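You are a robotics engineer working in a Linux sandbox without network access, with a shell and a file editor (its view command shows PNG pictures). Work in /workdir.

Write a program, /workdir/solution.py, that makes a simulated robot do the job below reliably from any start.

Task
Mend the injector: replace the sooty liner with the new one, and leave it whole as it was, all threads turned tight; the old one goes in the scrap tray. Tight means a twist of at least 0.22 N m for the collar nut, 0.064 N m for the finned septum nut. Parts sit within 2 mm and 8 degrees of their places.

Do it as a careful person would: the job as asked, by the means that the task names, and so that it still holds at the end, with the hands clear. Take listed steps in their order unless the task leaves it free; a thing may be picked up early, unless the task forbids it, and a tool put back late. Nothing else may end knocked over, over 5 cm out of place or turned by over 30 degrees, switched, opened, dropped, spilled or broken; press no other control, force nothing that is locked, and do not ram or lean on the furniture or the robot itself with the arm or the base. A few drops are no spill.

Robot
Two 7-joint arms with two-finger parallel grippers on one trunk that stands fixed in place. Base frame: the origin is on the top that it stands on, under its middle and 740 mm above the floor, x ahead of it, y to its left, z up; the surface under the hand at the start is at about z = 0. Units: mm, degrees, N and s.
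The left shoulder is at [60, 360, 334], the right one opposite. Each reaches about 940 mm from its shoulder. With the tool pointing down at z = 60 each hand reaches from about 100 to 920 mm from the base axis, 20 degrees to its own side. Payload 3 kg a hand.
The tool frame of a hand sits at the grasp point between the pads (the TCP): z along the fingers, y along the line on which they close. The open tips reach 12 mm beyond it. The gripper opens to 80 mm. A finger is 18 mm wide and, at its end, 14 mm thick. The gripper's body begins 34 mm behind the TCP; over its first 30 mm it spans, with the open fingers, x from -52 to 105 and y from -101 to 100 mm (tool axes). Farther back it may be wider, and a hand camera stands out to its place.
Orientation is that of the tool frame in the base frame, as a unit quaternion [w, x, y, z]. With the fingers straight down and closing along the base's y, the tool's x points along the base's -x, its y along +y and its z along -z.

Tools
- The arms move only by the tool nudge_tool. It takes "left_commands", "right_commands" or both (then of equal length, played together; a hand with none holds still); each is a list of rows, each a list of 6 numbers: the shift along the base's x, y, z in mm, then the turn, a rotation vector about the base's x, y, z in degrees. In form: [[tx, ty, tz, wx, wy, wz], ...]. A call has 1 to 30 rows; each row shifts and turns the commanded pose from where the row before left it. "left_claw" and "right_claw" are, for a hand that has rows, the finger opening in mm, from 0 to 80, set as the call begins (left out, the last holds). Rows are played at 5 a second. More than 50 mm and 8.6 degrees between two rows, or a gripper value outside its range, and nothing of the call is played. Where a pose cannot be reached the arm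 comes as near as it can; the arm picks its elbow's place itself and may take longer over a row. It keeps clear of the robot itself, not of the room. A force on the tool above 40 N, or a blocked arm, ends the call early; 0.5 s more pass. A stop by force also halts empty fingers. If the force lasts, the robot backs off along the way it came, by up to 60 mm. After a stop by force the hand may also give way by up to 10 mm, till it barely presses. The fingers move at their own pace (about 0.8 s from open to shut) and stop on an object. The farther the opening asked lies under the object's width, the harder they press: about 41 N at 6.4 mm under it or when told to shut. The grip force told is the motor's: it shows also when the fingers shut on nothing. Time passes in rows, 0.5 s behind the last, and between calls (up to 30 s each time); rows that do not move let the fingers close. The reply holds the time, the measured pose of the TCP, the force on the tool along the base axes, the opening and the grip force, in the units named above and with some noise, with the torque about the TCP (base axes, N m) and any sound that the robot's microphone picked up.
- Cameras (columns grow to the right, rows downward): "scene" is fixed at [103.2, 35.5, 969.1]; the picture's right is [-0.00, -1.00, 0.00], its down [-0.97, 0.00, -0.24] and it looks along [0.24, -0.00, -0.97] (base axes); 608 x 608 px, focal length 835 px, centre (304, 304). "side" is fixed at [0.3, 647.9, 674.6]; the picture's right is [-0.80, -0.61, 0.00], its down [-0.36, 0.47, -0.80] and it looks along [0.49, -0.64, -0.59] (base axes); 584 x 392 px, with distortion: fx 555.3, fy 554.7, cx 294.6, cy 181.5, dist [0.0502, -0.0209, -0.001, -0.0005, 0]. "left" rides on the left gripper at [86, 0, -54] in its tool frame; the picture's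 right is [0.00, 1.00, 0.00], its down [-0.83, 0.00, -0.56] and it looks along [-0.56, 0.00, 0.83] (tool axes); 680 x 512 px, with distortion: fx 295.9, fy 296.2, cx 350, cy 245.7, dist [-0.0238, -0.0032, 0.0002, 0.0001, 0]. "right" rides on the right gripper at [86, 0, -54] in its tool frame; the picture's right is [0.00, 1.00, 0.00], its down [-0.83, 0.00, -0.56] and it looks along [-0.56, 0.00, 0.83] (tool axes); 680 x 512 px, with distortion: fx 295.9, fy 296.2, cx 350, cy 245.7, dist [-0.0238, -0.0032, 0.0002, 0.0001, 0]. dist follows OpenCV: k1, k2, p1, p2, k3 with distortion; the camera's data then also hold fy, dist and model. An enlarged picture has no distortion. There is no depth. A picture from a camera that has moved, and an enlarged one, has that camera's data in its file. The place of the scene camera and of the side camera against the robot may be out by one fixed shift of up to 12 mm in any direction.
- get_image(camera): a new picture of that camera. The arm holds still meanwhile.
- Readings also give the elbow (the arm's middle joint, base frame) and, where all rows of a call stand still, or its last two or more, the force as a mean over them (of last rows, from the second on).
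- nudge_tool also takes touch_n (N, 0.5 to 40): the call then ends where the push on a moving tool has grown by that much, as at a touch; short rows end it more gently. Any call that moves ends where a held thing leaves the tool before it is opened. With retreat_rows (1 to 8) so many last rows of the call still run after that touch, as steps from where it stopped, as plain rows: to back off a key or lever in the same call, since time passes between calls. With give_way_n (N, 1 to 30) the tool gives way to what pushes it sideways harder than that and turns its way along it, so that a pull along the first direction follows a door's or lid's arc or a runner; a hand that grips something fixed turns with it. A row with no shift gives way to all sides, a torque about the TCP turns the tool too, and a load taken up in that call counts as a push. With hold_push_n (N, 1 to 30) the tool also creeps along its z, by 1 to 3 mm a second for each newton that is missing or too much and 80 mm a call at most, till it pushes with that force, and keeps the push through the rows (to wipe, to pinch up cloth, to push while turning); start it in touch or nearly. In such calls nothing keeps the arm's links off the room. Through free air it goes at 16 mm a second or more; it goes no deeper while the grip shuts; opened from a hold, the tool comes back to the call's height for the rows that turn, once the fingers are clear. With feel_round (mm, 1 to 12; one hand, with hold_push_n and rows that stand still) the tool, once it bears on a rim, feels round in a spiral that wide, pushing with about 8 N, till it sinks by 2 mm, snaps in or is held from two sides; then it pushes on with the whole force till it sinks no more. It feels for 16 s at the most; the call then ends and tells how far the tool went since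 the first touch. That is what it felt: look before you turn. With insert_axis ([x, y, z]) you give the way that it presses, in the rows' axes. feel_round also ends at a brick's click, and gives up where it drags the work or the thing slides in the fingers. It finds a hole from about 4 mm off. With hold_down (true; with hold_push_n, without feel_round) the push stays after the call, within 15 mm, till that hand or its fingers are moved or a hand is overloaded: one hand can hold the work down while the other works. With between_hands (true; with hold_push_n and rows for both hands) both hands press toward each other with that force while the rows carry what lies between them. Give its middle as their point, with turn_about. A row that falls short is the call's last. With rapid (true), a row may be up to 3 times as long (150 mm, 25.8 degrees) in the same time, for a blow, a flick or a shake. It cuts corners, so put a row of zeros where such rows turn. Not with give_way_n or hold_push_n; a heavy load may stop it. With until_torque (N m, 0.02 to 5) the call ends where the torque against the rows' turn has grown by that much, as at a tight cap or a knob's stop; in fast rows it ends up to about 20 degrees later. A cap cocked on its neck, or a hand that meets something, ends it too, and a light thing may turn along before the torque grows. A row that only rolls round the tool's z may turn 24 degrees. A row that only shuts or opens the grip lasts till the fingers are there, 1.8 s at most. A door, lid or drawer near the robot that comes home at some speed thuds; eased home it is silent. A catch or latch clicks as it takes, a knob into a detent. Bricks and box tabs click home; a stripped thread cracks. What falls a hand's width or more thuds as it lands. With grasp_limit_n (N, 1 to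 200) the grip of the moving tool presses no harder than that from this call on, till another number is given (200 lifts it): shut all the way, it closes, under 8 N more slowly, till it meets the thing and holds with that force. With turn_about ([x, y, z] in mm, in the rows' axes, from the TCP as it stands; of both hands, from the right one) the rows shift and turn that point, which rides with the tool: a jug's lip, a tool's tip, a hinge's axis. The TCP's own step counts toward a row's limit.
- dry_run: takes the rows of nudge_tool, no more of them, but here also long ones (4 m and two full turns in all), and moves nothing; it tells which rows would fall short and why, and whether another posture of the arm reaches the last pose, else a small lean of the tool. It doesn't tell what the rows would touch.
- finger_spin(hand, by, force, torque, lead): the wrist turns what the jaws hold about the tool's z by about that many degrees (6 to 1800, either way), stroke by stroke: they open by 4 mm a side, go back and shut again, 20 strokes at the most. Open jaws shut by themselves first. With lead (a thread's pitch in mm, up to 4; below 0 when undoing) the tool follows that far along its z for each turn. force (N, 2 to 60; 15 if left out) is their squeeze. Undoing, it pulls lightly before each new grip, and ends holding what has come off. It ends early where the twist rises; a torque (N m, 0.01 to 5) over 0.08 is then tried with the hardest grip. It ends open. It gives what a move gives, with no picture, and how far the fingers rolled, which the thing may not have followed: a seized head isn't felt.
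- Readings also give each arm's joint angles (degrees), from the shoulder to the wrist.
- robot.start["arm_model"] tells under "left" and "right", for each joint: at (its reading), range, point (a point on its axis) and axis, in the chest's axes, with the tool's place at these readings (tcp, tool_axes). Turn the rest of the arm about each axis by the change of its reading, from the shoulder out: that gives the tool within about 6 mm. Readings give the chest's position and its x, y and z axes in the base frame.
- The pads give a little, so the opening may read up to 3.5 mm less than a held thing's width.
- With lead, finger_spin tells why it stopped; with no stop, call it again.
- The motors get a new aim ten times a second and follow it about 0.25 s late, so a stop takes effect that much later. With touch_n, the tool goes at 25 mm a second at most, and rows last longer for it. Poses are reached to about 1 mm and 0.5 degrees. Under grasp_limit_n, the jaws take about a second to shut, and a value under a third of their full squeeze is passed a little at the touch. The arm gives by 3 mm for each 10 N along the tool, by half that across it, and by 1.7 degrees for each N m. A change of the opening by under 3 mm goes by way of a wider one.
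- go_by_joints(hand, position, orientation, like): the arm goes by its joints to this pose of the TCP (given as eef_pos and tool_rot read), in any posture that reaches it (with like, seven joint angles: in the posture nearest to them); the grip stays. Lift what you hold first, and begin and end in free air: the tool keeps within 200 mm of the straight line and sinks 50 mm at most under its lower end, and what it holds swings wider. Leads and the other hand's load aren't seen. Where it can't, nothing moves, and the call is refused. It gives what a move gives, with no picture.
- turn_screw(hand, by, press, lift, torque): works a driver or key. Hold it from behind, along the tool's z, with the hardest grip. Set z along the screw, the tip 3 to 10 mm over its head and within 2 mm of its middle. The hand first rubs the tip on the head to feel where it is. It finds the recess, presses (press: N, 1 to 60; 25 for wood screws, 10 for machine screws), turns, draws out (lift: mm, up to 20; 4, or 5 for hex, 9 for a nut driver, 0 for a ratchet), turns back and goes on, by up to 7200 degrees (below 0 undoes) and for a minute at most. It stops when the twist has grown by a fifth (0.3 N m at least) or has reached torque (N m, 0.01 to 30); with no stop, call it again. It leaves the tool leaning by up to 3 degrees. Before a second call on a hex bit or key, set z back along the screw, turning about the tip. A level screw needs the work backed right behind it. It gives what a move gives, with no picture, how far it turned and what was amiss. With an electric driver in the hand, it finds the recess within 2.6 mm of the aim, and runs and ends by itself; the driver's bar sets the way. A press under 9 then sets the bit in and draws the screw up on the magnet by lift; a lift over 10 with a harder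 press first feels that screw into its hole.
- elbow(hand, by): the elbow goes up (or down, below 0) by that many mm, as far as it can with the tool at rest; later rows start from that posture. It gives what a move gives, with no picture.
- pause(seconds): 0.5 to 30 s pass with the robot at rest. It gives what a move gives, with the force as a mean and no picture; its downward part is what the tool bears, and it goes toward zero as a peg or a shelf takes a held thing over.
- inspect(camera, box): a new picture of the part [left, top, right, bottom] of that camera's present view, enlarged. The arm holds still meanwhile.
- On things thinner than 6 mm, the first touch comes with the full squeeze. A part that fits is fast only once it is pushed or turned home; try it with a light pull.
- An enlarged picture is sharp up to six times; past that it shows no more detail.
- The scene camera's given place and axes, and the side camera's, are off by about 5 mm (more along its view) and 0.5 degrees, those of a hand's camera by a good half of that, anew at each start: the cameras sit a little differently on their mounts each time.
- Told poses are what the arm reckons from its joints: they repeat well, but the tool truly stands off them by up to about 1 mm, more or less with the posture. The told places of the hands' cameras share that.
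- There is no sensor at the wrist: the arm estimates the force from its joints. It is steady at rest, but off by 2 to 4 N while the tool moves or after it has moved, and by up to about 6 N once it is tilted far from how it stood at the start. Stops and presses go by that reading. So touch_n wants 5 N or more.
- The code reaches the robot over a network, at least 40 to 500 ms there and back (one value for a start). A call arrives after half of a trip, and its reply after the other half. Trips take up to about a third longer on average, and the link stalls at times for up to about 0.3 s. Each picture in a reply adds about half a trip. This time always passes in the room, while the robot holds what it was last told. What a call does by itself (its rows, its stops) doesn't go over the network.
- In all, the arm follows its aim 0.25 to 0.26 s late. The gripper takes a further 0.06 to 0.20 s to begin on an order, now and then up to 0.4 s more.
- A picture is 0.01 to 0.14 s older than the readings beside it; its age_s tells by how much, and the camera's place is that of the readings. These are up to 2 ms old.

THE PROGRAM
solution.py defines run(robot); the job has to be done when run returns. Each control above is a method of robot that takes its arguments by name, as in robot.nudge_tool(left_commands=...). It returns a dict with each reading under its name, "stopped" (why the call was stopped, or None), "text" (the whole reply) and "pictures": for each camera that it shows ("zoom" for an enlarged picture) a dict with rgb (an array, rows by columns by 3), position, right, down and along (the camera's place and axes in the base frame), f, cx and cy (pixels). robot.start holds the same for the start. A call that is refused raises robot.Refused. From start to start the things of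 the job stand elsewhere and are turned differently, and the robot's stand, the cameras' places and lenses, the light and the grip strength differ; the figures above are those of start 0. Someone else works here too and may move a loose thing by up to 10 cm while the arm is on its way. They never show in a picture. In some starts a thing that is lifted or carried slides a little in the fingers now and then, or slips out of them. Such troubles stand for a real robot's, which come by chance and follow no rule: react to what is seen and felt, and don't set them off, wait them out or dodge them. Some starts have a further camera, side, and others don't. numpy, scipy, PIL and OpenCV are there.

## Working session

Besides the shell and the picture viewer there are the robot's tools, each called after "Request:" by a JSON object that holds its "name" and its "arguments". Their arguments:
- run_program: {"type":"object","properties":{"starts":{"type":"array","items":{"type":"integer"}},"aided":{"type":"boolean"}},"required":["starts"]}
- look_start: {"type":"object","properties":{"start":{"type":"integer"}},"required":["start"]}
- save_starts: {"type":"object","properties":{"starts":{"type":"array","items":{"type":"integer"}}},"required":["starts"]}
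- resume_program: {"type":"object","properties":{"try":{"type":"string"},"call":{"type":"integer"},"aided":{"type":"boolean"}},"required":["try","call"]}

Start 0 reads:
t: 0.0
left_eef_pos: [484.1, 386.6, 346.1]
left_tool_rot: [0.0, 0.0, 1.0, 0.001]
left_wrist_force: [0.0, 0.0, 0.0]
left_ft_torque: [0.0, 0.0, 0.0]
left_opening: 80.0
left_gripper_force: 0.0
left_joint angles: [-3.7, -22.0, 0.1, 139.6, -0.1, 62.4, -3.6]
left_elbow: [18.0, 356.9, 658.2]
right_eef_pos: [604.2, -109.1, 302.5]
right_tool_rot: [0.0, 0.0, 1.0, -0.001]
right_wrist_force: [0.0, 0.0, 0.0]
right_ft_torque: [0.0, 0.0, 0.0]
right_opening: 80.0
right_gripper_force: 0.0
right_joint angles: [19.3, 10.3, 5.8, 109.7, -1.3, 60.0, 25.6]
right_elbow: [186.8, -307.0, 630.2]
chest position: [0.0, -0.0, 333.9]
chest axes: [[1.0, 0.0, 0.0], [0.0, 1.0, 0.0], [0.0, 0.0, 1.0]]
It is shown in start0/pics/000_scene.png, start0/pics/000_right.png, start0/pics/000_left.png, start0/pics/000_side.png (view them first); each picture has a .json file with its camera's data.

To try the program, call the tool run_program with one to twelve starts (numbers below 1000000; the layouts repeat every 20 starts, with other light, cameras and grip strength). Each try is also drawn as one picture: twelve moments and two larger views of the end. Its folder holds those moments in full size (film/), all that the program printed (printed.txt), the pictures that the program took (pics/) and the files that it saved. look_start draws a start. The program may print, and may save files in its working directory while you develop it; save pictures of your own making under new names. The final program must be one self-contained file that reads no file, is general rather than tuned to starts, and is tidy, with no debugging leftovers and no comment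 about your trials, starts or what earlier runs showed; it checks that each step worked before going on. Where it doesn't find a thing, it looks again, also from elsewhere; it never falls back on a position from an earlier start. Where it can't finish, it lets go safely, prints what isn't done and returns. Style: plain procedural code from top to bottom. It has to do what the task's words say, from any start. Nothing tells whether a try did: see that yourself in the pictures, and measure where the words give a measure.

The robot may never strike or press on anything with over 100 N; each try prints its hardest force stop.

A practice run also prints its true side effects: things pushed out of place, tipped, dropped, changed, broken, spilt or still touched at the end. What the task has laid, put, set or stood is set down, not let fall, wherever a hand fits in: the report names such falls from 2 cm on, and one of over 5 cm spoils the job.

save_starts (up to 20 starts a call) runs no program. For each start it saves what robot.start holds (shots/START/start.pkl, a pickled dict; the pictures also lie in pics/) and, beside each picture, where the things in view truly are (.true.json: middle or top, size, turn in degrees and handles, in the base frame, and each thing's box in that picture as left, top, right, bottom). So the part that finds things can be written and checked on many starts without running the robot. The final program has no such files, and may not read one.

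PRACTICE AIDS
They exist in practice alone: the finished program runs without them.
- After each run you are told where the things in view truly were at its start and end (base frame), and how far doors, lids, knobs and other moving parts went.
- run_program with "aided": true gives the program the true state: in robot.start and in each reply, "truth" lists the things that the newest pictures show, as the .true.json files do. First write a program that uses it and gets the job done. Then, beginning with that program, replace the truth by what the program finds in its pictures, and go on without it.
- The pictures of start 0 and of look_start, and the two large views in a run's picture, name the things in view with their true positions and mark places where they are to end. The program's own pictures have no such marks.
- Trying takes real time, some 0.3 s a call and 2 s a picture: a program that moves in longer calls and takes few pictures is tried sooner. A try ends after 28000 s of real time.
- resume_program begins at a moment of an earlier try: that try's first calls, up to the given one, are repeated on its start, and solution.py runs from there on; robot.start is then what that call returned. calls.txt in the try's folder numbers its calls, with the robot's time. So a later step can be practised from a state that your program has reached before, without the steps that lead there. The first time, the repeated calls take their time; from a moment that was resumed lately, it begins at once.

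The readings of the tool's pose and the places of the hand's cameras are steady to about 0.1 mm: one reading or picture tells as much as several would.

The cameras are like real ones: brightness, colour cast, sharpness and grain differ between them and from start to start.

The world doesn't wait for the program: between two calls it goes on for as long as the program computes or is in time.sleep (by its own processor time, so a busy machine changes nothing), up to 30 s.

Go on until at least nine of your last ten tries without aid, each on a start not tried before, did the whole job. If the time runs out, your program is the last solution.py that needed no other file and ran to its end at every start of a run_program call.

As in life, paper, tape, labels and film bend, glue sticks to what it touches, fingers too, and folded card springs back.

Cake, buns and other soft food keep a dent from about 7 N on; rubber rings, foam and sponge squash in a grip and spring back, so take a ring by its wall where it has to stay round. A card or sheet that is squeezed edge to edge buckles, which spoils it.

```bash
cd /workdir; ls -laR . | head -50; for f in start0/pics/*.json; do echo $f; cat $f; echo; done; nproc; free -g; python3 -V
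```

```text
.:
total 16
drwxr-xr-x  4 agent agent 4096 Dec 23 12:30 .
drwxr-xr-x 22 root  root  4096 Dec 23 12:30 ..
drwxr-xr-x  2 agent agent 4096 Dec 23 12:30 pics
drwxr-xr-x  3 agent agent 4096 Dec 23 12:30 start0

./pics:
total 8
drwxr-xr-x 2 agent agent 4096 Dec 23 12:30 .
drwxr-xr-x 4 agent agent 4096 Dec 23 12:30 ..

./start0:
total 12
drwxr-xr-x 3 agent agent 4096 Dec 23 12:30 .
drwxr-xr-x 4 agent agent 4096 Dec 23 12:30 ..
drwxr-xr-x 2 agent agent 4096 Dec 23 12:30 pics

./start0/pics:
total 1612
drwxr-xr-x 2 agent agent   4096 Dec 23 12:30 .
drwxr-xr-x 3 agent agent   4096 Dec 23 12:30 ..
-rw-r--r-- 1 agent agent    269 Jan  1  1970 000_left.json
-rw-r--r-- 1 agent agent 426341 Jan  1  1970 000_left.png
-rw-r--r-- 1 agent agent    273 Jan  1  1970 000_right.json
-rw-r--r-- 1 agent agent 420177 Jan  1  1970 000_right.png
-rw-r--r-- 1 agent agent    188 Jan  1  1970 000_scene.json
-rw-r--r-- 1 agent agent 436314 Jan  1  1970 000_scene.png
-rw-r--r-- 1 agent agent    271 Jan  1  1970 000_side.json
-rw-r--r-- 1 agent agent 333922 Jan  1  1970 000_side.png
start0/pics/000_left.json
{"position": [397.1, 386.2, 400.5], "right": [-0.0015, 1.0, 0.0018], "down": [0.8272, 0.0001, 0.562], "along": [0.562, 0.0023, -0.8272], "f": 295.9, "cx": 350.0, "cy": 245.7, "fy": 296.2, "dist": [-0.0238, -0.0032, 0.0002, 0.0001, 0], "model": "radial", "age_s": 0.082}
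start0/pics/000_right.json
{"position": [518.5, -109.4, 356.9], "right": [-0.0014, 1.0, -0.0009], "down": [0.8272, 0.0016, 0.5619], "along": [0.5619, 0.0001, -0.8272], "f": 295.9, "cx": 350.0, "cy": 245.7, "fy": 296.2, "dist": [-0.0238, -0.0032, 0.0002, 0.0001, 0], "model": "radial", "age_s": 0.082}
start0/pics/000_scene.json
{"position": [103.2, 35.5, 969.1], "right": [-0.001, -1.0, 0.0], "down": [-0.9717, 0.001, -0.236], "along": [0.236, -0.0002, -0.9717], "f": 835.2, "cx": 304.0, "cy": 304.0, "age_s": 0.078}
start0/pics/000_side.json
{"position": [0.3, 647.9, 674.6], "right": [-0.7958, -0.6055, 0.0], "down": [-0.36, 0.4731, -0.8041], "along": [0.4869, -0.6399, -0.5944], "f": 555.3, "cx": 294.6, "cy": 181.5, "fy": 554.7, "dist": [0.0502, -0.0209, -0.001, -0.0005, 0], "model": "radial", "age_s": 0.089}
2
               total        used        free      shared  buff/cache   available
Mem:               3           0           3           0           0           3
Swap:              0           0           0
Python 3.13.15
```

View /workdir/start0/pics/000_scene.png

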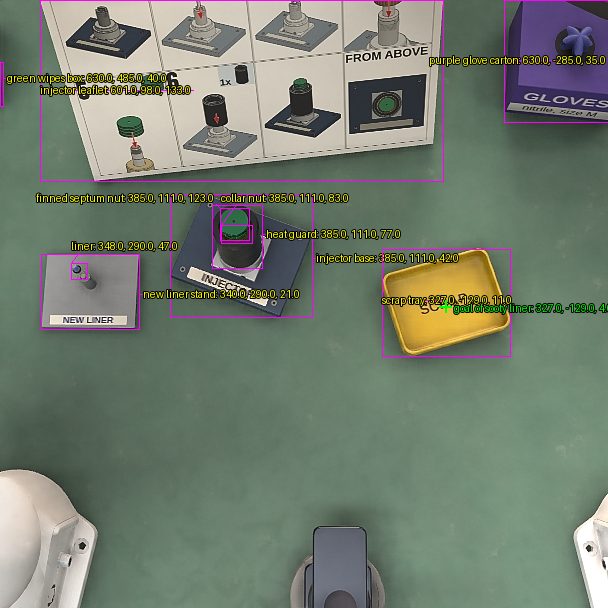

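View /workdir/start0/pics/000_right.png

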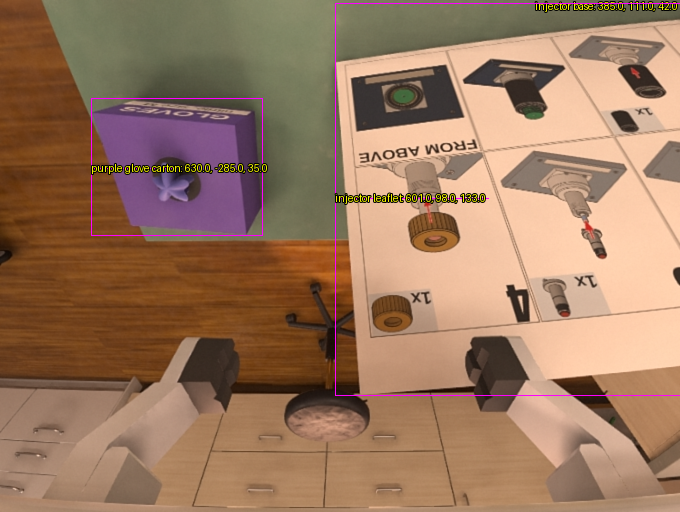

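View /workdir/start0/pics/000_left.png

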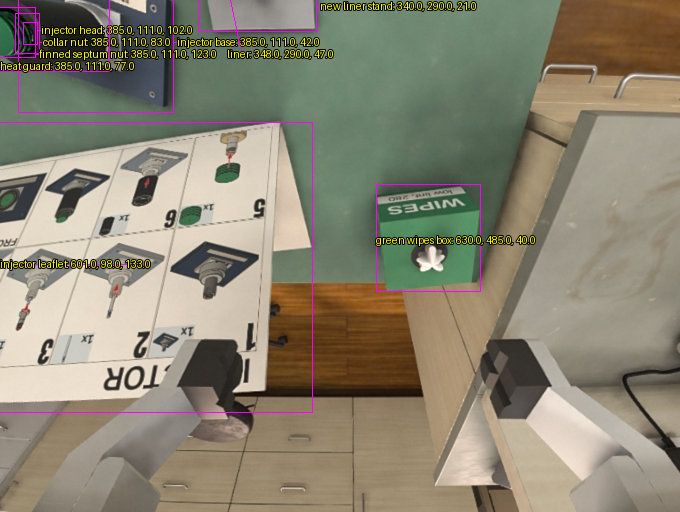

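View /workdir/start0/pics/000_side.png

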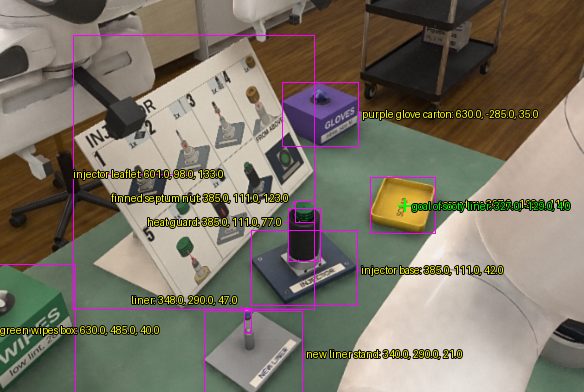

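Request:
{"name": "save_starts", "arguments": {"starts": [0,1,2,3,4,5,6,7,8,9,10,11,12,13,14,15,16,17,18,19]}}

```text
shots/0: start.pkl, pics/000_scene.true.json, pics/000_right.true.json, pics/000_left.true.json, pics/000_side.true.json
shots/1: start.pkl, pics/000_scene.true.json, pics/000_right.true.json, pics/000_left.true.json, pics/000_side.true.json
shots/2: start.pkl, pics/000_scene.true.json, pics/000_right.true.json, pics/000_left.true.json, pics/000_side.true.json
shots/3: start.pkl, pics/000_scene.true.json, pics/000_right.true.json, pics/000_left.true.json, pics/000_side.true.json
shots/4: start.pkl, pics/000_scene.true.json, pics/000_right.true.json, pics/000_left.true.json, pics/000_side.true.json
shots/5: start.pkl, pics/000_scene.true.json, pics/000_right.true.json, pics/000_left.true.json, pics/000_side.true.json
shots/6: start.pkl, pics/000_scene.true.json, pics/000_right.true.json, pics/000_left.true.json, pics/000_side.true.json
shots/7: start.pkl, pics/000_scene.true.json, pics/000_right.true.json, pics/000_left.true.json, pics/000_side.true.json
shots/8: start.pkl, pics/000_scene.true.json, pics/000_right.true.json, pics/000_left.true.json, pics/000_side.true.json
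shots/9: start.pkl, pics/000_scene.true.json, pics/000_right.true.json, pics/000_left.true.json, pics/000_side.true.json
shots/10: start.pkl, pics/000_scene.true.json, pics/000_right.true.json, pics/000_left.true.json, pics/000_side.true.json
shots/11: start.pkl, pics/000_scene.true.json, pics/000_right.true.json, pics/000_left.true.json, pics/000_side.true.json
shots/12: start.pkl, pics/000_scene.true.json, pics/000_right.true.json, pics/000_left.true.json, pics/000_side.true.json
shots/13: start.pkl, pics/000_scene.true.json, pics/000_right.true.json, pics/000_left.true.json, pics/000_side.true.json
shots/14: start.pkl, pics/000_scene.true.json, pics/000_right.true.json, pics/000_left.true.json, pics/000_side.true.json
shots/15: start.pkl, pics/000_scene.true.json, pics/000_right.true.json, pics/000_left.true.json, pics/000_side.true.json
shots/16: start.pkl, pics/000_scene.true.json, pics/000_right.true.json, pics/000_left.true.json, pics/000_side.true.json
shots/17: start.pkl, pics/000_scene.true.json, pics/000_right.true.json, pics/000_left.true.json, pics/000_side.true.json
shots/18: start.pkl, pics/000_scene.true.json, pics/000_right.true.json, pics/000_left.true.json, pics/000_side.true.json
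shots/19: start.pkl, pics/000_scene.true.json, pics/000_right.true.json, pics/000_left.true.json, pics/000_side.true.json
```

```bash
cd /workdir; ls shots/0 shots/0/pics; cat shots/0/pics/000_scene.true.json; echo; cat shots/0/pics/000_left.true.json; echo; python3 -c "
import pickle
d=pickle.load(open('shots/0/start.pkl','rb'))
for k,v in d.items():
    if k=='pictures':
        for c,p in v.items(): print(c,{a:(b.shape if a=='rgb' else b) for a,b in p.items()})
    else: print(k,v)
"
```

```text
shots/0:
pics
start.pkl

shots/0/pics:
000_left.json
000_left.png
000_left.true.json
000_right.json
000_right.png
000_right.true.json
000_scene.json
000_scene.png
000_scene.true.json
000_side.json
000_side.png
000_side.true.json
{"time_s": 0.0, "things": [{"name": "injector base", "centre": [385.0, 111.0, 42.0], "size": [140.0, 110.0, 84.0], "yaw": -110.0, "tilt": 0, "foot_top_z": [0.0, 84.0], "box": [170, 194, 312, 317]}, {"name": "liner", "centre": [348.0, 290.0, 47.0], "size": [10.0, 10.0, 78.0], "yaw": -90.0, "tilt": 0, "foot_top_z": [8.0, 87.0], "box": [71, 263, 87, 279]}, {"name": "injector head", "centre": [385.0, 111.0, 102.0], "size": [24.0, 23.0, 44.0], "yaw": -110.0, "tilt": 0, "foot_top_z": [80.0, 124.0]}, {"name": "collar nut", "centre": [385.0, 111.0, 83.0], "size": [34.0, 34.0, 18.0], "yaw": -110.0, "tilt": 0, "foot_top_z": [74.0, 92.0], "box": [221, 225, 252, 243]}, {"name": "finned septum nut", "centre": [385.0, 111.0, 123.0], "size": [30.0, 30.0, 17.0], "yaw": -110.0, "tilt": 0, "foot_top_z": [114.0, 131.0], "box": [220, 208, 249, 240]}, {"name": "heat guard", "centre": [385.0, 111.0, 77.0], "size": [51.0, 50.0, 74.0], "yaw": -110.0, "tilt": 0, "foot_top_z": [40.0, 114.0], "box": [212, 205, 262, 268]}, {"name": "scrap tray", "top": [327.0, -129.0, 4.0], "size":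 [120.0, 90.0], "yaw": -74.0}, {"name": "injector leaflet", "centre": [601.0, 98.0, 133.0], "size": [420.0, 193.0, 265.0], "yaw": -83.0, "tilt": 0, "foot_top_z": [0.0, 265.0], "box": [40, 0, 443, 181]}, {"name": "purple glove carton", "centre": [630.0, -285.0, 35.0], "size": [130.0, 120.0, 70.0], "yaw": -96.0, "tilt": 0, "foot_top_z": [0.0, 70.0], "box": [504, 0, 608, 122]}, {"name": "green wipes box", "centre": [630.0, 485.0, 40.0], "size": [120.0, 115.0, 80.0], "yaw": -82.0, "tilt": 0, "foot_top_z": [0.0, 80.0], "box": [0, 62, 3, 106]}, {"name": "new liner stand", "centre": [340.0, 290.0, 21.0], "size": [110.0, 90.0, 42.0], "yaw": -90.0, "tilt": 0, "foot_top_z": [0.0, 42.0], "box": [41, 254, 139, 329]}, {"name": "scrap tray", "centre": [327.0, -129.0, 11.0], "size": [130.0, 100.0, 22.0], "yaw": -74.0, "tilt": 0, "foot_top_z": [0.0, 22.0], "box": [382, 249, 510, 356]}]}
{"time_s": 0.0, "things": [{"name": "injector base", "centre": [385.0, 111.0, 42.0], "size": [140.0, 110.0, 84.0], "yaw": -110.0, "tilt": 0, "foot_top_z": [0.0, 84.0], "box": [18, -36, 173, 112]}, {"name": "liner", "centre": [348.0, 290.0, 47.0], "size": [10.0, 10.0, 78.0], "yaw": -90.0, "tilt": 0, "foot_top_z": [8.0, 87.0], "box": [227, -37, 253, -16]}, {"name": "injector head", "centre": [385.0, 111.0, 102.0], "size": [24.0, 23.0, 44.0], "yaw": -110.0, "tilt": 0, "foot_top_z": [80.0, 124.0], "box": [23, 22, 37, 44]}, {"name": "collar nut", "centre": [385.0, 111.0, 83.0], "size": [34.0, 34.0, 18.0], "yaw": -110.0, "tilt": 0, "foot_top_z": [74.0, 92.0], "box": [15, 13, 39, 53]}, {"name": "finned septum nut", "centre": [385.0, 111.0, 123.0], "size": [30.0, 30.0, 17.0], "yaw": -110.0, "tilt": 0, "foot_top_z": [114.0, 131.0], "box": [-11, 7, 35, 57]}, {"name": "heat guard", "centre": [385.0, 111.0, 77.0], "size":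 [51.0, 50.0, 74.0], "yaw": -110.0, "tilt": 0, "foot_top_z": [40.0, 114.0], "box": [-12, -14, 109, 71]}, {"name": "scrap tray", "top": [327.0, -129.0, 4.0], "size": [120.0, 90.0], "yaw": -74.0}, {"name": "injector leaflet", "centre": [601.0, 98.0, 133.0], "size": [420.0, 193.0, 265.0], "yaw": -83.0, "tilt": 0, "foot_top_z": [0.0, 265.0], "box": [-15, 122, 312, 412]}, {"name": "purple glove carton", "centre": [630.0, -285.0, 35.0], "size": [130.0, 120.0, 70.0], "yaw": -96.0, "tilt": 0, "foot_top_z": [0.0, 70.0]}, {"name": "green wipes box", "centre": [630.0, 485.0, 40.0], "size": [120.0, 115.0, 80.0], "yaw": -82.0, "tilt": 0, "foot_top_z": [0.0, 80.0], "box": [376, 184, 480, 291]}, {"name": "new liner stand", "centre": [340.0, 290.0, 21.0], "size": [110.0, 90.0, 42.0], "yaw": -90.0, "tilt": 0, "foot_top_z": [0.0, 42.0], "box": [198, -39, 316, 31]}, {"name": "scrap tray", "centre": [327.0, -129.0, 11.0], "size": [130.0, 100.0, 22.0], "yaw": -74.0, "tilt": 0, "foot_top_z": [0.0, 22.0]}]}
stopped None
text t: 0.0
left_eef_pos: [484.1, 386.6, 346.1]
left_tool_rot: [0.0, 0.0, 1.0, 0.001]
left_wrist_force: [0.0, 0.0, 0.0]
left_ft_torque: [0.0, 0.0, 0.0]
left_opening: 80.0
left_gripper_force: 0.0
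left_joint angles: [-3.7, -22.0, 0.1, 139.6, -0.1, 62.4, -3.6]
left_elbow: [18.0, 356.9, 658.2]
right_eef_pos: [604.2, -109.1, 302.5]
right_tool_rot: [0.0, 0.0, 1.0, -0.001]
right_wrist_force: [0.0, 0.0, 0.0]
right_ft_torque: [0.0, 0.0, 0.0]
right_opening: 80.0
right_gripper_force: 0.0
right_joint angles: [19.3, 10.3, 5.8, 109.7, -1.3, 60.0, 25.6]
right_elbow: [186.8, -307.0, 630.2]
chest position: [0.0, -0.0, 333.9]
chest axes: [[1.0, 0.0, 0.0], [0.0, 1.0, 0.0], [0.0, 0.0, 1.0]]
t 0.0
left_eef_pos [484.1, 386.6, 346.1]
left_tool_rot [0.0, 0.0, 1.0, 0.001]
left_wrist_force [0.0, 0.0, 0.0]
left_ft_torque [0.0, 0.0, 0.0]
left_opening 80.0
left_gripper_force 0.0
left_joint angles [-3.7, -22.0, 0.1, 139.6, -0.1, 62.4, -3.6]
left_elbow [18.0, 356.9, 658.2]
right_eef_pos [604.2, -109.1, 302.5]
right_tool_rot [0.0, 0.0, 1.0, -0.001]
right_wrist_force [0.0, 0.0, 0.0]
right_ft_torque [0.0, 0.0, 0.0]
right_opening 80.0
right_gripper_force 0.0
right_joint angles [19.3, 10.3, 5.8, 109.7, -1.3, 60.0, 25.6]
right_elbow [186.8, -307.0, 630.2]
chest position [0.0, -0.0, 333.9]
chest axes [[1.0, 0.0, 0.0], [0.0, 1.0, 0.0], [0.0, 0.0, 1.0]]
scene {'position': array([103.2,  35.5, 969.1]), 'right': array([-0.001, -1.   ,  0.   ]), 'down': array([-0.9717,  0.001 , -0.236 ]), 'along': array([ 2.360e-01, -2.000e-04, -9.717e-01]), 'f': 835.2, 'cx': 304.0, 'cy': 304.0, 'age_s': 0.078, 'rgb': (608, 608, 3)}
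right {'position': array([ 518.5, -109.4,  356.9]), 'right': array([-1.4e-03,  1.0e+00, -9.0e-04]), 'down': array([0.8272, 0.0016, 0.5619]), 'along': array([ 5.619e-01,  1.000e-04, -8.272e-01]), 'f': 295.9, 'cx': 350.0, 'cy': 245.7, 'fy': 296.2, 'dist': array([-0.0238, -0.0032,  0.0002,  0.0001,  0.    ]), 'model': 'radial', 'age_s': 0.082, 'rgb': (512, 680, 3)}
left {'position': array([397.1, 386.2, 400.5]), 'right': array([-0.0015,  1.    ,  0.0018]), 'down': array([8.272e-01, 1.000e-04, 5.620e-01]), 'along': array([ 0.562 ,  0.0023, -0.8272]), 'f': 295.9, 'cx': 350.0, 'cy': 245.7, 'fy': 296.2, 'dist': array([-0.0238, -0.0032,  0.0002,  0.0001,  0.    ]), 'model': 'radial', 'age_s': 0.082, 'rgb': (512, 680, 3)}
side {'position': array([3.000e-01, 6.479e+02, 6.746e+02]), 'right': array([-0.7958, -0.6055,  0.    ]), 'down': array([-0.36  ,  0.4731, -0.8041]), 'along': array([ 0.4869, -0.6399, -0.5944]), 'f': 555.3, 'cx': 294.6, 'cy': 181.5, 'fy': 554.7, 'dist': array([ 0.0502, -0.0209, -0.001 , -0.0005,  0.    ]), 'model': 'radial', 'age_s': 0.089, 'rgb': (392, 584, 3)}
arm_model {'left': {'at': [-3.68, -22.01, 0.09, 139.61, -0.05, 62.36, -3.56], 'range': [[-164.0, 164.0], [-99.0, 99.0], [-164.0, 164.0], [6.0, 174.0], [-164.0, 164.0], [-33.0, 179.0], [-209.0, 119.0]], 'point': [[60.0, 360.0, 0.0], [60.0, 360.0, 0.0], [-58.2, 352.4, 293.0], [18.1, 357.2, 323.9], [395.9, 381.0, 219.1], [395.9, 381.0, 219.1], [483.8, 386.7, 112.2]], 'axis': [[0.0, 0.0, -1.0], [-0.0643, 0.9979, 0.0], [0.374, 0.0241, -0.9271], [-0.0628, 0.998, 0.0006], [-0.8845, -0.0559, 0.4633], [-0.0624, 0.9981, 0.0014], [-0.0006, -0.0014, 1.0]], 'slides': [False, False, False, False, False, False, False], 'tcp': [483.9, 386.8, 12.2], 'tool_axes': [[-1.0, -0.0003, -0.0006], [-0.0003, 1.0, 0.0014], [0.0006,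 0.0014, -1.0]]}, 'right': {'at': [19.28, 10.33, 5.83, 109.74, -1.28, 60.0, 25.64], 'range': [[-164.0, 164.0], [-99.0, 99.0], [-164.0, 164.0], [6.0, 174.0], [-164.0, 164.0], [-33.0, 179.0], [-209.0, 119.0]], 'point': [[60.0, -360.0, 0.0], [60.0, -360.0, 0.0], [113.5, -341.3, 310.9], [186.9, -306.7, 296.2], [524.7, -146.7, 175.6], [524.7, -146.7, 175.6], [604.1, -108.8, 68.5]], 'axis': [[0.0, 0.0, 1.0], [-0.3301, 0.9439, 0.0], [0.1692, 0.0592, 0.9838], [-0.4227, 0.9061, 0.0182], [0.7808, 0.3743, -0.5002], [-0.4328, 0.9015, -0.0011], [0.0003, -0.0011, -1.0]], 'slides': [False, False, False, False, False, False, False], 'tcp': [604.1, -108.9, -31.5], 'tool_axes': [[-1.0, -0.0001, -0.0003], [-0.0001, 1.0, -0.0011], [0.0003, -0.0011, -1.0]]}}
```

```bash
cd /workdir; python3 -c "
import json,pickle,glob
from PIL import Image
import numpy as np
ims=[]
for s in range(20):
    d=pickle.load(open(f'shots/{s}/start.pkl','rb'))
    T={}
    for f in glob.glob(f'shots/{s}/pics/*.true.json'):
        for t in json.load(open(f))['things']:
            if 'centre' in t: T[t['name']]=t
    print(s, list(d['pictures']), d['left_eef_pos'], d['right_eef_pos'], d['chest position'], d['pictures']['scene']['position'],d['pictures']['scene']['f'],d['pictures']['scene']['rgb'].shape,d['pictures']['left']['f'],d['pictures']['left']['rgb'].shape)
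    for n,t in sorted(T.items()): print('    ',n,t['centre'],t['size'],t['yaw'],t['foot_top_z'])
    ims.append(Image.fromarray(d['pictures']['scene']['rgb']).resize((400,400)))
W=Image.new('RGB',(2000,1600))
for i,m in enumerate(ims): W.paste(m,(i%5*400,i//5*400))
W.save('pics/all_scene.png')
"
```

```text
0 ['scene', 'right', 'left', 'side'] [484.1, 386.6, 346.1] [604.2, -109.1, 302.5] [0.0, -0.0, 333.9] [103.2  35.5 969.1] 835.2 (608, 608, 3) 295.9 (512, 680, 3)
     collar nut [385.0, 111.0, 83.0] [34.0, 34.0, 18.0] -110.0 [74.0, 92.0]
     finned septum nut [385.0, 111.0, 123.0] [30.0, 30.0, 17.0] -110.0 [114.0, 131.0]
     green wipes box [630.0, 485.0, 40.0] [120.0, 115.0, 80.0] -82.0 [0.0, 80.0]
     heat guard [385.0, 111.0, 77.0] [51.0, 50.0, 74.0] -110.0 [40.0, 114.0]
     injector base [385.0, 111.0, 42.0] [140.0, 110.0, 84.0] -110.0 [0.0, 84.0]
     injector head [385.0, 111.0, 102.0] [24.0, 23.0, 44.0] -110.0 [80.0, 124.0]
     injector leaflet [601.0, 98.0, 133.0] [420.0, 193.0, 265.0] -83.0 [0.0, 265.0]
     liner [348.0, 290.0, 47.0] [10.0, 10.0, 78.0] -90.0 [8.0, 87.0]
     new liner stand [340.0, 290.0, 21.0] [110.0, 90.0, 42.0] -90.0 [0.0, 42.0]
     purple glove carton [630.0, -285.0, 35.0] [130.0, 120.0, 70.0] -96.0 [0.0, 70.0]
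     scrap tray [327.0, -129.0, 11.0] [130.0, 100.0, 22.0] -74.0 [0.0, 22.0]
1 ['scene', 'right', 'left', 'side'] [484.3, 279.0, 323.1] [615.6, -225.5, 357.5] [-0.1, 0.0, 334.1] [  72.9   86.  1024. ] 804.6 (608, 608, 3) 295.9 (512, 680, 3)
     collar nut [240.0, 44.0, 83.0] [34.0, 34.0, 18.0] -70.0 [74.0, 92.0]
     finned septum nut [240.0, 44.0, 123.0] [30.0, 30.0, 17.0] -70.0 [114.0, 131.0]
     green wipes box [630.0, 435.0, 40.0] [120.0, 115.0, 80.0] -82.0 [0.0, 80.0]
     heat guard [240.0, 44.0, 77.0] [51.0, 50.0, 74.0] -70.0 [40.0, 114.0]
     injector base [240.0, 44.0, 42.0] [140.0, 110.0, 84.0] -70.0 [0.0, 84.0]
     injector leaflet [593.0, 50.0, 133.0] [420.0, 193.0, 265.0] -101.0 [0.0, 265.0]
     liner [332.0, 220.0, 47.0] [10.0, 10.0, 78.0] -88.0 [8.0, 87.0]
     new liner stand [324.0, 220.0, 21.0] [110.0, 90.0, 42.0] -88.0 [0.0, 42.0]
     purple glove carton [630.0, -335.0, 35.0] [130.0, 120.0, 70.0] -96.0 [0.0, 70.0]
2 ['scene', 'right', 'left', 'side'] [554.4, 348.1, 322.1] [674.5, -105.0, 295.2] [0.2, -0.0, 334.2] [ 86.4  29.5 987.9] 812.0 (608, 608, 3) 295.9 (512, 680, 3)
     collar nut [276.0, 74.0, 83.0] [34.0, 34.0, 18.0] -116.0 [74.0, 92.0]
     finned septum nut [276.0, 74.0, 123.0] [30.0, 30.0, 17.0] -116.0 [114.0, 131.0]
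     green wipes box [580.0, 485.0, 40.0] [120.0, 115.0, 80.0] -82.0 [0.0, 80.0]
     heat guard [276.0, 74.0, 77.0] [51.0, 50.0, 74.0] -116.0 [40.0, 114.0]
     injector base [276.0, 74.0, 42.0] [140.0, 110.0, 84.0] -116.0 [0.0, 84.0]
     injector leaflet [571.0, 120.0, 133.0] [420.0, 193.0, 265.0] -88.0 [0.0, 265.0]
     liner [294.0, 261.0, 47.0] [10.0, 10.0, 78.0] -77.0 [8.0, 87.0]
     new liner stand [286.0, 259.0, 21.0] [110.0, 90.0, 42.0] -77.0 [0.0, 42.0]
     purple glove carton [580.0, -285.0, 35.0] [130.0, 120.0, 70.0] -96.0 [0.0, 70.0]
3 ['scene', 'right', 'left', 'side'] [567.3, 360.5, 345.6] [634.9, -236.7, 374.5] [-0.0, 0.2, 334.1] [ 215.2 -128.  1084.8] 835.2 (608, 608, 3) 295.9 (512, 680, 3)
     collar nut [334.0, 61.0, 83.0] [34.0, 34.0, 18.0] -94.0 [74.0, 92.0]
     finned septum nut [334.0, 61.0, 123.0] [30.0, 30.0, 17.0] -94.0 [114.0, 131.0]
     green wipes box [530.0, 435.0, 40.0] [120.0, 115.0, 80.0] -82.0 [0.0, 80.0]
     heat guard [334.0, 61.0, 77.0] [51.0, 50.0, 74.0] -94.0 [40.0, 114.0]
     injector base [334.0, 61.0, 42.0] [140.0, 110.0, 84.0] -94.0 [0.0, 84.0]
     injector leaflet [520.0, 3.0, 133.0] [420.0, 193.0, 265.0] -86.0 [0.0, 265.0]
     liner [229.0, 225.0, 47.0] [10.0, 10.0, 78.0] -90.0 [8.0, 87.0]
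     purple glove carton [530.0, -335.0, 35.0] [130.0, 120.0, 70.0] -96.0 [0.0, 70.0]
4 ['scene', 'right', 'left', 'side'] [554.7, 203.2, 356.6] [523.5, -367.2, 358.1] [-0.1, -0.2, 334.0] [  46.8   99.3 1003.5] 707.2 (608, 608, 3) 295.9 (512, 680, 3)
     collar nut [350.0, -13.0, 83.0] [34.0, 34.0, 18.0] -65.0 [74.0, 92.0]
     finned septum nut [350.0, -13.0, 123.0] [30.0, 30.0, 17.0] -65.0 [114.0, 131.0]
     green wipes box [580.0, 385.0, 40.0] [120.0, 115.0, 80.0] -82.0 [0.0, 80.0]
     heat guard [350.0, -13.0, 77.0] [51.0, 50.0, 74.0] -65.0 [40.0, 114.0]
     injector base [350.0, -13.0, 42.0] [140.0, 110.0, 84.0] -65.0 [0.0, 84.0]
     injector leaflet [569.0, 13.0, 133.0] [420.0, 193.0, 265.0] -93.0 [0.0, 265.0]
     liner [288.0, 182.0, 47.0] [10.0, 10.0, 78.0] -89.0 [8.0, 87.0]
     new liner stand [280.0, 182.0, 21.0] [110.0, 90.0, 42.0] -89.0 [0.0, 42.0]
     purple glove carton [580.0, -385.0, 35.0] [130.0, 120.0, 70.0] -96.0 [0.0, 70.0]
5 ['scene', 'right', 'left', 'side'] [596.2, 117.9, 339.6] [519.1, -422.2, 385.9] [-0.1, 0.0, 333.9] [ -69.4   11.6 1297.9] 835.2 (608, 608, 3) 295.9 (512, 680, 3)
     collar nut [332.0, -74.0, 83.0] [34.0, 34.0, 18.0] -49.0 [74.0, 92.0]
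     finned septum nut [332.0, -74.0, 123.0] [30.0, 30.0, 17.0] -49.0 [114.0, 131.0]
     green wipes box [630.0, 335.0, 40.0] [120.0, 115.0, 80.0] -82.0 [0.0, 80.0]
     heat guard [332.0, -74.0, 77.0] [51.0, 50.0, 74.0] -49.0 [40.0, 114.0]
     injector base [332.0, -74.0, 42.0] [140.0, 110.0, 84.0] -49.0 [0.0, 84.0]
     injector leaflet [604.0, -18.0, 133.0] [420.0, 193.0, 265.0] -86.0 [0.0, 265.0]
     liner [339.0, 118.0, 47.0] [10.0, 10.0, 78.0] -74.0 [8.0, 87.0]
     new liner stand [331.0, 116.0, 21.0] [110.0, 90.0, 42.0] -74.0 [0.0, 42.0]
     purple glove carton [630.0, -435.0, 35.0] [130.0, 120.0, 70.0] -96.0 [0.0, 70.0]
     scrap tray [348.0, -262.0, 11.0] [130.0, 100.0, 22.0] -103.0 [0.0, 22.0]
6 ['scene', 'right', 'left', 'side'] [506.9, 309.3, 303.4] [547.7, -115.4, 293.3] [0.0, 0.1, 334.1] [-53.3  18.2 958.4] 630.8 (608, 608, 3) 295.9 (512, 680, 3)
     collar nut [248.0, 70.0, 83.0] [34.0, 34.0, 18.0] -128.0 [74.0, 92.0]
     finned septum nut [248.0, 70.0, 123.0] [30.0, 30.0, 17.0] -128.0 [114.0, 131.0]
     green wipes box [480.0, 435.0, 40.0] [120.0, 115.0, 80.0] -82.0 [0.0, 80.0]
     heat guard [248.0, 70.0, 77.0] [51.0, 50.0, 74.0] -128.0 [40.0, 114.0]
     injector base [248.0, 70.0, 42.0] [140.0, 110.0, 84.0] -128.0 [0.0, 84.0]
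     injector leaflet [464.0, 57.0, 133.0] [420.0, 193.0, 265.0] -87.0 [0.0, 265.0]
     liner [198.0, 240.0, 47.0] [10.0, 10.0, 78.0] -90.0 [8.0, 87.0]
     new liner stand [190.0, 240.0, 21.0] [110.0, 90.0, 42.0] -90.0 [0.0, 42.0]
     purple glove carton [480.0, -335.0, 35.0] [130.0, 120.0, 70.0] -96.0 [0.0, 70.0]
7 ['scene', 'right', 'left', 'side'] [495.7, 453.8, 334.5] [480.8, -66.9, 393.0] [0.2, -0.0, 334.0] [  65.7  153.1 1017.3] 835.2 (608, 608, 3) 295.9 (512, 680, 3)
     collar nut [327.0, 115.0, 83.0] [34.0, 34.0, 18.0] -118.0 [74.0, 92.0]
     finned septum nut [327.0, 115.0, 123.0] [30.0, 30.0, 17.0] -118.0 [114.0, 131.0]
     green wipes box [580.0, 485.0, 40.0] [120.0, 115.0, 80.0] -82.0 [0.0, 80.0]
     heat guard [327.0, 115.0, 77.0] [51.0, 50.0, 74.0] -118.0 [40.0, 114.0]
     injector base [327.0, 115.0, 42.0] [140.0, 110.0, 84.0] -118.0 [0.0, 84.0]
     injector leaflet [555.0, 99.0, 133.0] [420.0, 193.0, 265.0] -95.0 [0.0, 265.0]
     liner [304.0, 278.0, 47.0] [10.0, 10.0, 78.0] -88.0 [8.0, 87.0]
     new liner stand [296.0, 278.0, 21.0] [110.0, 90.0, 42.0] -88.0 [0.0, 42.0]
     purple glove carton [580.0, -285.0, 35.0] [130.0, 120.0, 70.0] -96.0 [0.0, 70.0]
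     scrap tray [287.0, -90.0, 11.0] [130.0, 100.0, 22.0] -80.0 [0.0, 22.0]
8 ['scene', 'right', 'left', 'side'] [544.2, 382.4, 286.5] [597.5, -119.4, 287.5] [0.0, 0.0, 334.1] [ 198.1  157.7 1005.2] 695.2 (608, 608, 3) 295.9 (512, 680, 3)
     collar nut [284.0, 65.0, 83.0] [34.0, 34.0, 18.0] -150.0 [74.0, 92.0]
     finned septum nut [284.0, 65.0, 123.0] [30.0, 30.0, 17.0] -150.0 [114.0, 131.0]
     green wipes box [630.0, 485.0, 40.0] [120.0, 115.0, 80.0] -82.0 [0.0, 80.0]
     heat guard [284.0, 65.0, 77.0] [51.0, 50.0, 74.0] -150.0 [40.0, 114.0]
     injector base [284.0, 65.0, 42.0] [140.0, 110.0, 84.0] -150.0 [0.0, 84.0]
     injector leaflet [621.0, 173.0, 133.0] [420.0, 193.0, 265.0] -90.0 [0.0, 265.0]
     liner [353.0, 262.0, 47.0] [10.0, 10.0, 78.0] -63.0 [8.0, 87.0]
     new liner stand [346.0, 259.0, 21.0] [110.0, 90.0, 42.0] -63.0 [0.0, 42.0]
     purple glove carton [630.0, -285.0, 35.0] [130.0, 120.0, 70.0] -96.0 [0.0, 70.0]
     scrap tray [345.0, -124.0, 11.0] [130.0, 100.0, 22.0] -109.0 [0.0, 22.0]
9 ['scene', 'right', 'left', 'side'] [536.4, 375.9, 317.0] [531.6, -140.0, 364.9] [0.0, 0.1, 334.1] [ 80.2 -30.4 971.4] 786.1 (608, 608, 3) 295.9 (512, 680, 3)
     collar nut [320.0, 96.0, 83.0] [34.0, 34.0, 18.0] -111.0 [74.0, 92.0]
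     finned septum nut [320.0, 96.0, 123.0] [30.0, 30.0, 17.0] -111.0 [114.0, 131.0]
     green wipes box [630.0, 485.0, 40.0] [120.0, 115.0, 80.0] -82.0 [0.0, 80.0]
     heat guard [320.0, 96.0, 77.0] [51.0, 50.0, 74.0] -111.0 [40.0, 114.0]
     injector base [320.0, 96.0, 42.0] [140.0, 110.0, 84.0] -111.0 [0.0, 84.0]
     injector leaflet [591.0, 159.0, 133.0] [420.0, 193.0, 265.0] -93.0 [0.0, 265.0]
     liner [335.0, 274.0, 47.0] [10.0, 10.0, 78.0] -93.0 [8.0, 87.0]
     new liner stand [327.0, 275.0, 21.0] [110.0, 90.0, 42.0] -93.0 [0.0, 42.0]
     purple glove carton [630.0, -285.0, 35.0] [130.0, 120.0, 70.0] -96.0 [0.0, 70.0]
     scrap tray [342.0, -89.0, 11.0] [130.0, 100.0, 22.0] -88.0 [0.0, 22.0]
10 ['scene', 'right', 'left', 'side'] [468.4, 253.5, 323.1] [633.0, -231.8, 387.3] [-0.2, -0.0, 334.1] [ -88.8  136.  1320.8] 835.2 (608, 608, 3) 295.9 (512, 680, 3)
     collar nut [309.0, 67.0, 83.0] [34.0, 34.0, 18.0] -60.0 [74.0, 92.0]
     finned septum nut [309.0, 67.0, 123.0] [30.0, 30.0, 17.0] -60.0 [114.0, 131.0]
     green wipes box [580.0, 435.0, 40.0] [120.0, 115.0, 80.0] -82.0 [0.0, 80.0]
     heat guard [309.0, 67.0, 77.0] [51.0, 50.0, 74.0] -60.0 [40.0, 114.0]
     injector base [309.0, 67.0, 42.0] [140.0, 110.0, 84.0] -60.0 [0.0, 84.0]
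     injector leaflet [565.0, 47.0, 133.0] [420.0, 193.0, 265.0] -89.0 [0.0, 265.0]
     liner [298.0, 240.0, 47.0] [10.0, 10.0, 78.0] -90.0 [8.0, 87.0]
     new liner stand [290.0, 240.0, 21.0] [110.0, 90.0, 42.0] -90.0 [0.0, 42.0]
     purple glove carton [580.0, -335.0, 35.0] [130.0, 120.0, 70.0] -96.0 [0.0, 70.0]
11 ['scene', 'right', 'left', 'side'] [615.2, 12.4, 345.4] [429.8, -343.0, 385.0] [0.0, -0.1, 334.2] [-181.3 -149.3 1271.9] 835.2 (608, 608, 3) 295.9 (512, 680, 3)
     collar nut [198.0, -42.0, 83.0] [34.0, 34.0, 18.0] -123.0 [74.0, 92.0]
     finned septum nut [198.0, -42.0, 123.0] [30.0, 30.0, 17.0] -123.0 [114.0, 131.0]
     heat guard [198.0, -42.0, 77.0] [51.0, 50.0, 74.0] -123.0 [40.0, 114.0]
     injector base [198.0, -42.0, 42.0] [140.0, 110.0, 84.0] -123.0 [0.0, 84.0]
     injector leaflet [502.0, -107.0, 133.0] [420.0, 193.0, 265.0] -84.0 [0.0, 265.0]
     liner [234.0, 130.0, 47.0] [10.0, 10.0, 78.0] -91.0 [8.0, 87.0]
     purple glove carton [530.0, -435.0, 35.0] [130.0, 120.0, 70.0] -96.0 [0.0, 70.0]
     scrap tray [234.0, -248.0, 11.0] [130.0, 100.0, 22.0] -79.0 [0.0, 22.0]
12 ['scene', 'right', 'left', 'side'] [553.0, 93.0, 365.4] [512.2, -360.1, 374.0] [0.1, 0.0, 334.0] [441.5 -39.3 988.8] 835.2 (608, 608, 3) 295.9 (512, 680, 3)
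     collar nut [341.0, -44.0, 83.0] [34.0, 34.0, 18.0] -97.0 [74.0, 92.0]
     finned septum nut [341.0, -44.0, 123.0] [30.0, 30.0, 17.0] -97.0 [114.0, 131.0]
     green wipes box [580.0, 335.0, 40.0] [120.0, 115.0, 80.0] -82.0 [0.0, 80.0]
     heat guard [341.0, -44.0, 77.0] [51.0, 50.0, 74.0] -97.0 [40.0, 114.0]
     injector base [341.0, -44.0, 42.0] [140.0, 110.0, 84.0] -97.0 [0.0, 84.0]
     injector leaflet [570.0, -113.0, 133.0] [420.0, 193.0, 265.0] -93.0 [0.0, 265.0]
     liner [301.0, 110.0, 47.0] [10.0, 10.0, 78.0] -89.0 [8.0, 87.0]
     new liner stand [293.0, 109.0, 21.0] [110.0, 90.0, 42.0] -89.0 [0.0, 42.0]
     purple glove carton [580.0, -435.0, 35.0] [130.0, 120.0, 70.0] -96.0 [0.0, 70.0]
     scrap tray [305.0, -269.0, 11.0] [130.0, 100.0, 22.0] -81.0 [0.0, 22.0]
13 ['scene', 'right', 'left', 'side'] [610.2, 9.3, 286.5] [424.3, -369.5, 349.0] [-0.1, -0.1, 334.1] [  10.2 -113.7  960. ] 828.9 (608, 608, 3) 295.9 (512, 680, 3)
     collar nut [206.0, -20.0, 83.0] [34.0, 34.0, 18.0] -105.0 [74.0, 92.0]
     finned septum nut [206.0, -20.0, 123.0] [30.0, 30.0, 17.0] -105.0 [114.0, 131.0]
     green wipes box [530.0, 335.0, 40.0] [120.0, 115.0, 80.0] -82.0 [0.0, 80.0]
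     heat guard [206.0, -20.0, 77.0] [51.0, 50.0, 74.0] -105.0 [40.0, 114.0]
     injector base [206.0, -20.0, 42.0] [140.0, 110.0, 84.0] -105.0 [0.0, 84.0]
     injector leaflet [493.0, -63.0, 133.0] [420.0, 193.0, 265.0] -88.0 [0.0, 265.0]
     liner [248.0, 140.0, 47.0] [10.0, 10.0, 78.0] -90.0 [8.0, 87.0]
     purple glove carton [530.0, -435.0, 35.0] [130.0, 120.0, 70.0] -96.0 [0.0, 70.0]
     scrap tray [248.0, -274.0, 11.0] [130.0, 100.0, 22.0] -104.0 [0.0, 22.0]
14 ['scene', 'right', 'left', 'side'] [540.7, 371.8, 315.3] [516.5, -166.3, 306.3] [0.1, 0.0, 333.9] [-135.8  191.6 1343.1] 835.2 (608, 608, 3) 295.9 (512, 680, 3)
     collar nut [244.0, 79.0, 83.0] [34.0, 34.0, 18.0] -144.0 [74.0, 92.0]
     finned septum nut [244.0, 79.0, 123.0] [30.0, 30.0, 17.0] -144.0 [114.0, 131.0]
     green wipes box [580.0, 435.0, 40.0] [120.0, 115.0, 80.0] -82.0 [0.0, 80.0]
     heat guard [244.0, 79.0, 77.0] [51.0, 50.0, 74.0] -144.0 [40.0, 114.0]
     injector base [244.0, 79.0, 42.0] [140.0, 110.0, 84.0] -144.0 [0.0, 84.0]
     injector leaflet [542.0, 1.0, 133.0] [420.0, 193.0, 265.0] -86.0 [0.0, 265.0]
     liner [298.0, 240.0, 47.0] [10.0, 10.0, 78.0] -90.0 [8.0, 87.0]
     new liner stand [290.0, 240.0, 21.0] [110.0, 90.0, 42.0] -90.0 [0.0, 42.0]
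     purple glove carton [580.0, -335.0, 35.0] [130.0, 120.0, 70.0] -96.0 [0.0, 70.0]
     scrap tray [304.0, -191.0, 11.0] [130.0, 100.0, 22.0] -81.0 [0.0, 22.0]
15 ['scene', 'right', 'left', 'side'] [563.6, 84.4, 330.4] [467.0, -434.3, 344.1] [0.1, 0.1, 334.0] [ -24.4 -161.3  943.7] 766.8 (608, 608, 3) 295.9 (512, 680, 3)
     collar nut [323.0, -70.0, 83.0] [34.0, 34.0, 18.0] -99.0 [74.0, 92.0]
     finned septum nut [323.0, -70.0, 123.0] [30.0, 30.0, 17.0] -99.0 [114.0, 131.0]
     green wipes box [580.0, 335.0, 40.0] [120.0, 115.0, 80.0] -82.0 [0.0, 80.0]
     heat guard [323.0, -70.0, 77.0] [51.0, 50.0, 74.0] -99.0 [40.0, 114.0]
     injector base [323.0, -70.0, 42.0] [140.0, 110.0, 84.0] -99.0 [0.0, 84.0]
     injector leaflet [560.0, -93.0, 133.0] [420.0, 193.0, 265.0] -94.0 [0.0, 265.0]
     liner [288.0, 123.0, 47.0] [10.0, 10.0, 78.0] -79.0 [8.0, 87.0]
     new liner stand [280.0, 122.0, 21.0] [110.0, 90.0, 42.0] -79.0 [0.0, 42.0]
     purple glove carton [580.0, -435.0, 35.0] [130.0, 120.0, 70.0] -96.0 [0.0, 70.0]
     scrap tray [291.0, -289.0, 11.0] [130.0, 100.0, 22.0] -73.0 [0.0, 22.0]
16 ['scene', 'right', 'left', 'side'] [454.8, 281.5, 388.4] [658.3, -47.9, 386.8] [-0.3, 0.1, 334.0] [ 229.4  -29.5 1077.3] 835.2 (608, 608, 3) 295.9 (512, 680, 3)
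     collar nut [181.0, 70.0, 83.0] [34.0, 34.0, 18.0] -95.0 [74.0, 92.0]
     finned septum nut [181.0, 70.0, 123.0] [30.0, 30.0, 17.0] -95.0 [114.0, 131.0]
     green wipes box [430.0, 435.0, 40.0] [120.0, 115.0, 80.0] -82.0 [0.0, 80.0]
     heat guard [181.0, 70.0, 77.0] [51.0, 50.0, 74.0] -95.0 [40.0, 114.0]
     injector base [181.0, 70.0, 42.0] [140.0, 110.0, 84.0] -95.0 [0.0, 84.0]
     injector leaflet [405.0, 26.0, 133.0] [420.0, 193.0, 265.0] -94.0 [0.0, 265.0]
     liner [148.0, 222.0, 47.0] [10.0, 10.0, 78.0] -103.0 [8.0, 87.0]
17 ['scene', 'right', 'left', 'side'] [452.8, 273.8, 302.8] [620.1, -213.3, 365.6] [0.0, 0.0, 334.0] [  29.6   58.2 1001.5] 645.9 (608, 608, 3) 295.9 (512, 680, 3)
     collar nut [330.0, 76.0, 83.0] [34.0, 34.0, 18.0] -133.0 [74.0, 92.0]
     finned septum nut [330.0, 76.0, 123.0] [30.0, 30.0, 17.0] -133.0 [114.0, 131.0]
     green wipes box [580.0, 485.0, 40.0] [120.0, 115.0, 80.0] -82.0 [0.0, 80.0]
     heat guard [330.0, 76.0, 77.0] [51.0, 50.0, 74.0] -133.0 [40.0, 114.0]
     injector base [330.0, 76.0, 42.0] [140.0, 110.0, 84.0] -133.0 [0.0, 84.0]
     injector head [330.0, 76.0, 102.0] [24.0, 23.0, 44.0] -133.0 [80.0, 124.0]
     injector leaflet [563.0, 153.0, 133.0] [420.0, 193.0, 265.0] -93.0 [0.0, 265.0]
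     liner [299.0, 273.0, 47.0] [10.0, 10.0, 78.0] -79.0 [8.0, 87.0]
     new liner stand [291.0, 271.0, 21.0] [110.0, 90.0, 42.0] -79.0 [0.0, 42.0]
     purple glove carton [580.0, -285.0, 35.0] [130.0, 120.0, 70.0] -96.0 [0.0, 70.0]
18 ['scene', 'right', 'left', 'side'] [553.4, 383.8, 385.9] [650.6, -152.7, 292.6] [-0.0, 0.0, 333.9] [ -69.1   11.6 1359.2] 835.2 (608, 608, 3) 295.9 (512, 680, 3)
     collar nut [208.0, 62.0, 83.0] [34.0, 34.0, 18.0] -47.0 [74.0, 92.0]
     finned septum nut [208.0, 62.0, 123.0] [30.0, 30.0, 17.0] -47.0 [114.0, 131.0]
     green wipes box [630.0, 435.0, 40.0] [120.0, 115.0, 80.0] -82.0 [0.0, 80.0]
     heat guard [208.0, 62.0, 77.0] [51.0, 50.0, 74.0] -47.0 [40.0, 114.0]
     injector base [208.0, 62.0, 42.0] [140.0, 110.0, 84.0] -47.0 [0.0, 84.0]
     injector leaflet [624.0, -6.0, 133.0] [420.0, 193.0, 265.0] -90.0 [0.0, 265.0]
     liner [340.0, 229.0, 47.0] [10.0, 10.0, 78.0] -91.0 [8.0, 87.0]
     purple glove carton [630.0, -335.0, 35.0] [130.0, 120.0, 70.0] -96.0 [0.0, 70.0]
     scrap tray [356.0, -148.0, 11.0] [130.0, 100.0, 22.0] -71.0 [0.0, 22.0]
19 ['scene', 'right', 'left', 'side'] [585.0, 329.6, 393.6] [580.9, -190.2, 321.9] [0.1, 0.0, 334.0] [ 250.   -67.7 1042.9] 713.8 (608, 608, 3) 295.9 (512, 680, 3)
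     collar nut [380.0, 42.0, 83.0] [34.0, 34.0, 18.0] -94.0 [74.0, 92.0]
     finned septum nut [380.0, 42.0, 123.0] [30.0, 30.0, 17.0] -94.0 [114.0, 131.0]
     green wipes box [630.0, 435.0, 40.0] [120.0, 115.0, 80.0] -82.0 [0.0, 80.0]
     heat guard [380.0, 42.0, 77.0] [51.0, 50.0, 74.0] -94.0 [40.0, 114.0]
     injector base [380.0, 42.0, 42.0] [140.0, 110.0, 84.0] -94.0 [0.0, 84.0]
     injector leaflet [600.0, 63.0, 133.0] [420.0, 193.0, 265.0] -84.0 [0.0, 265.0]
     liner [331.0, 214.0, 47.0] [10.0, 10.0, 78.0] -89.0 [8.0, 87.0]
     purple glove carton [630.0, -335.0, 35.0] [130.0, 120.0, 70.0] -96.0 [0.0, 70.0]
     scrap tray [305.0, -124.0, 11.0] [130.0, 100.0, 22.0] -109.0 [0.0, 22.0]
```

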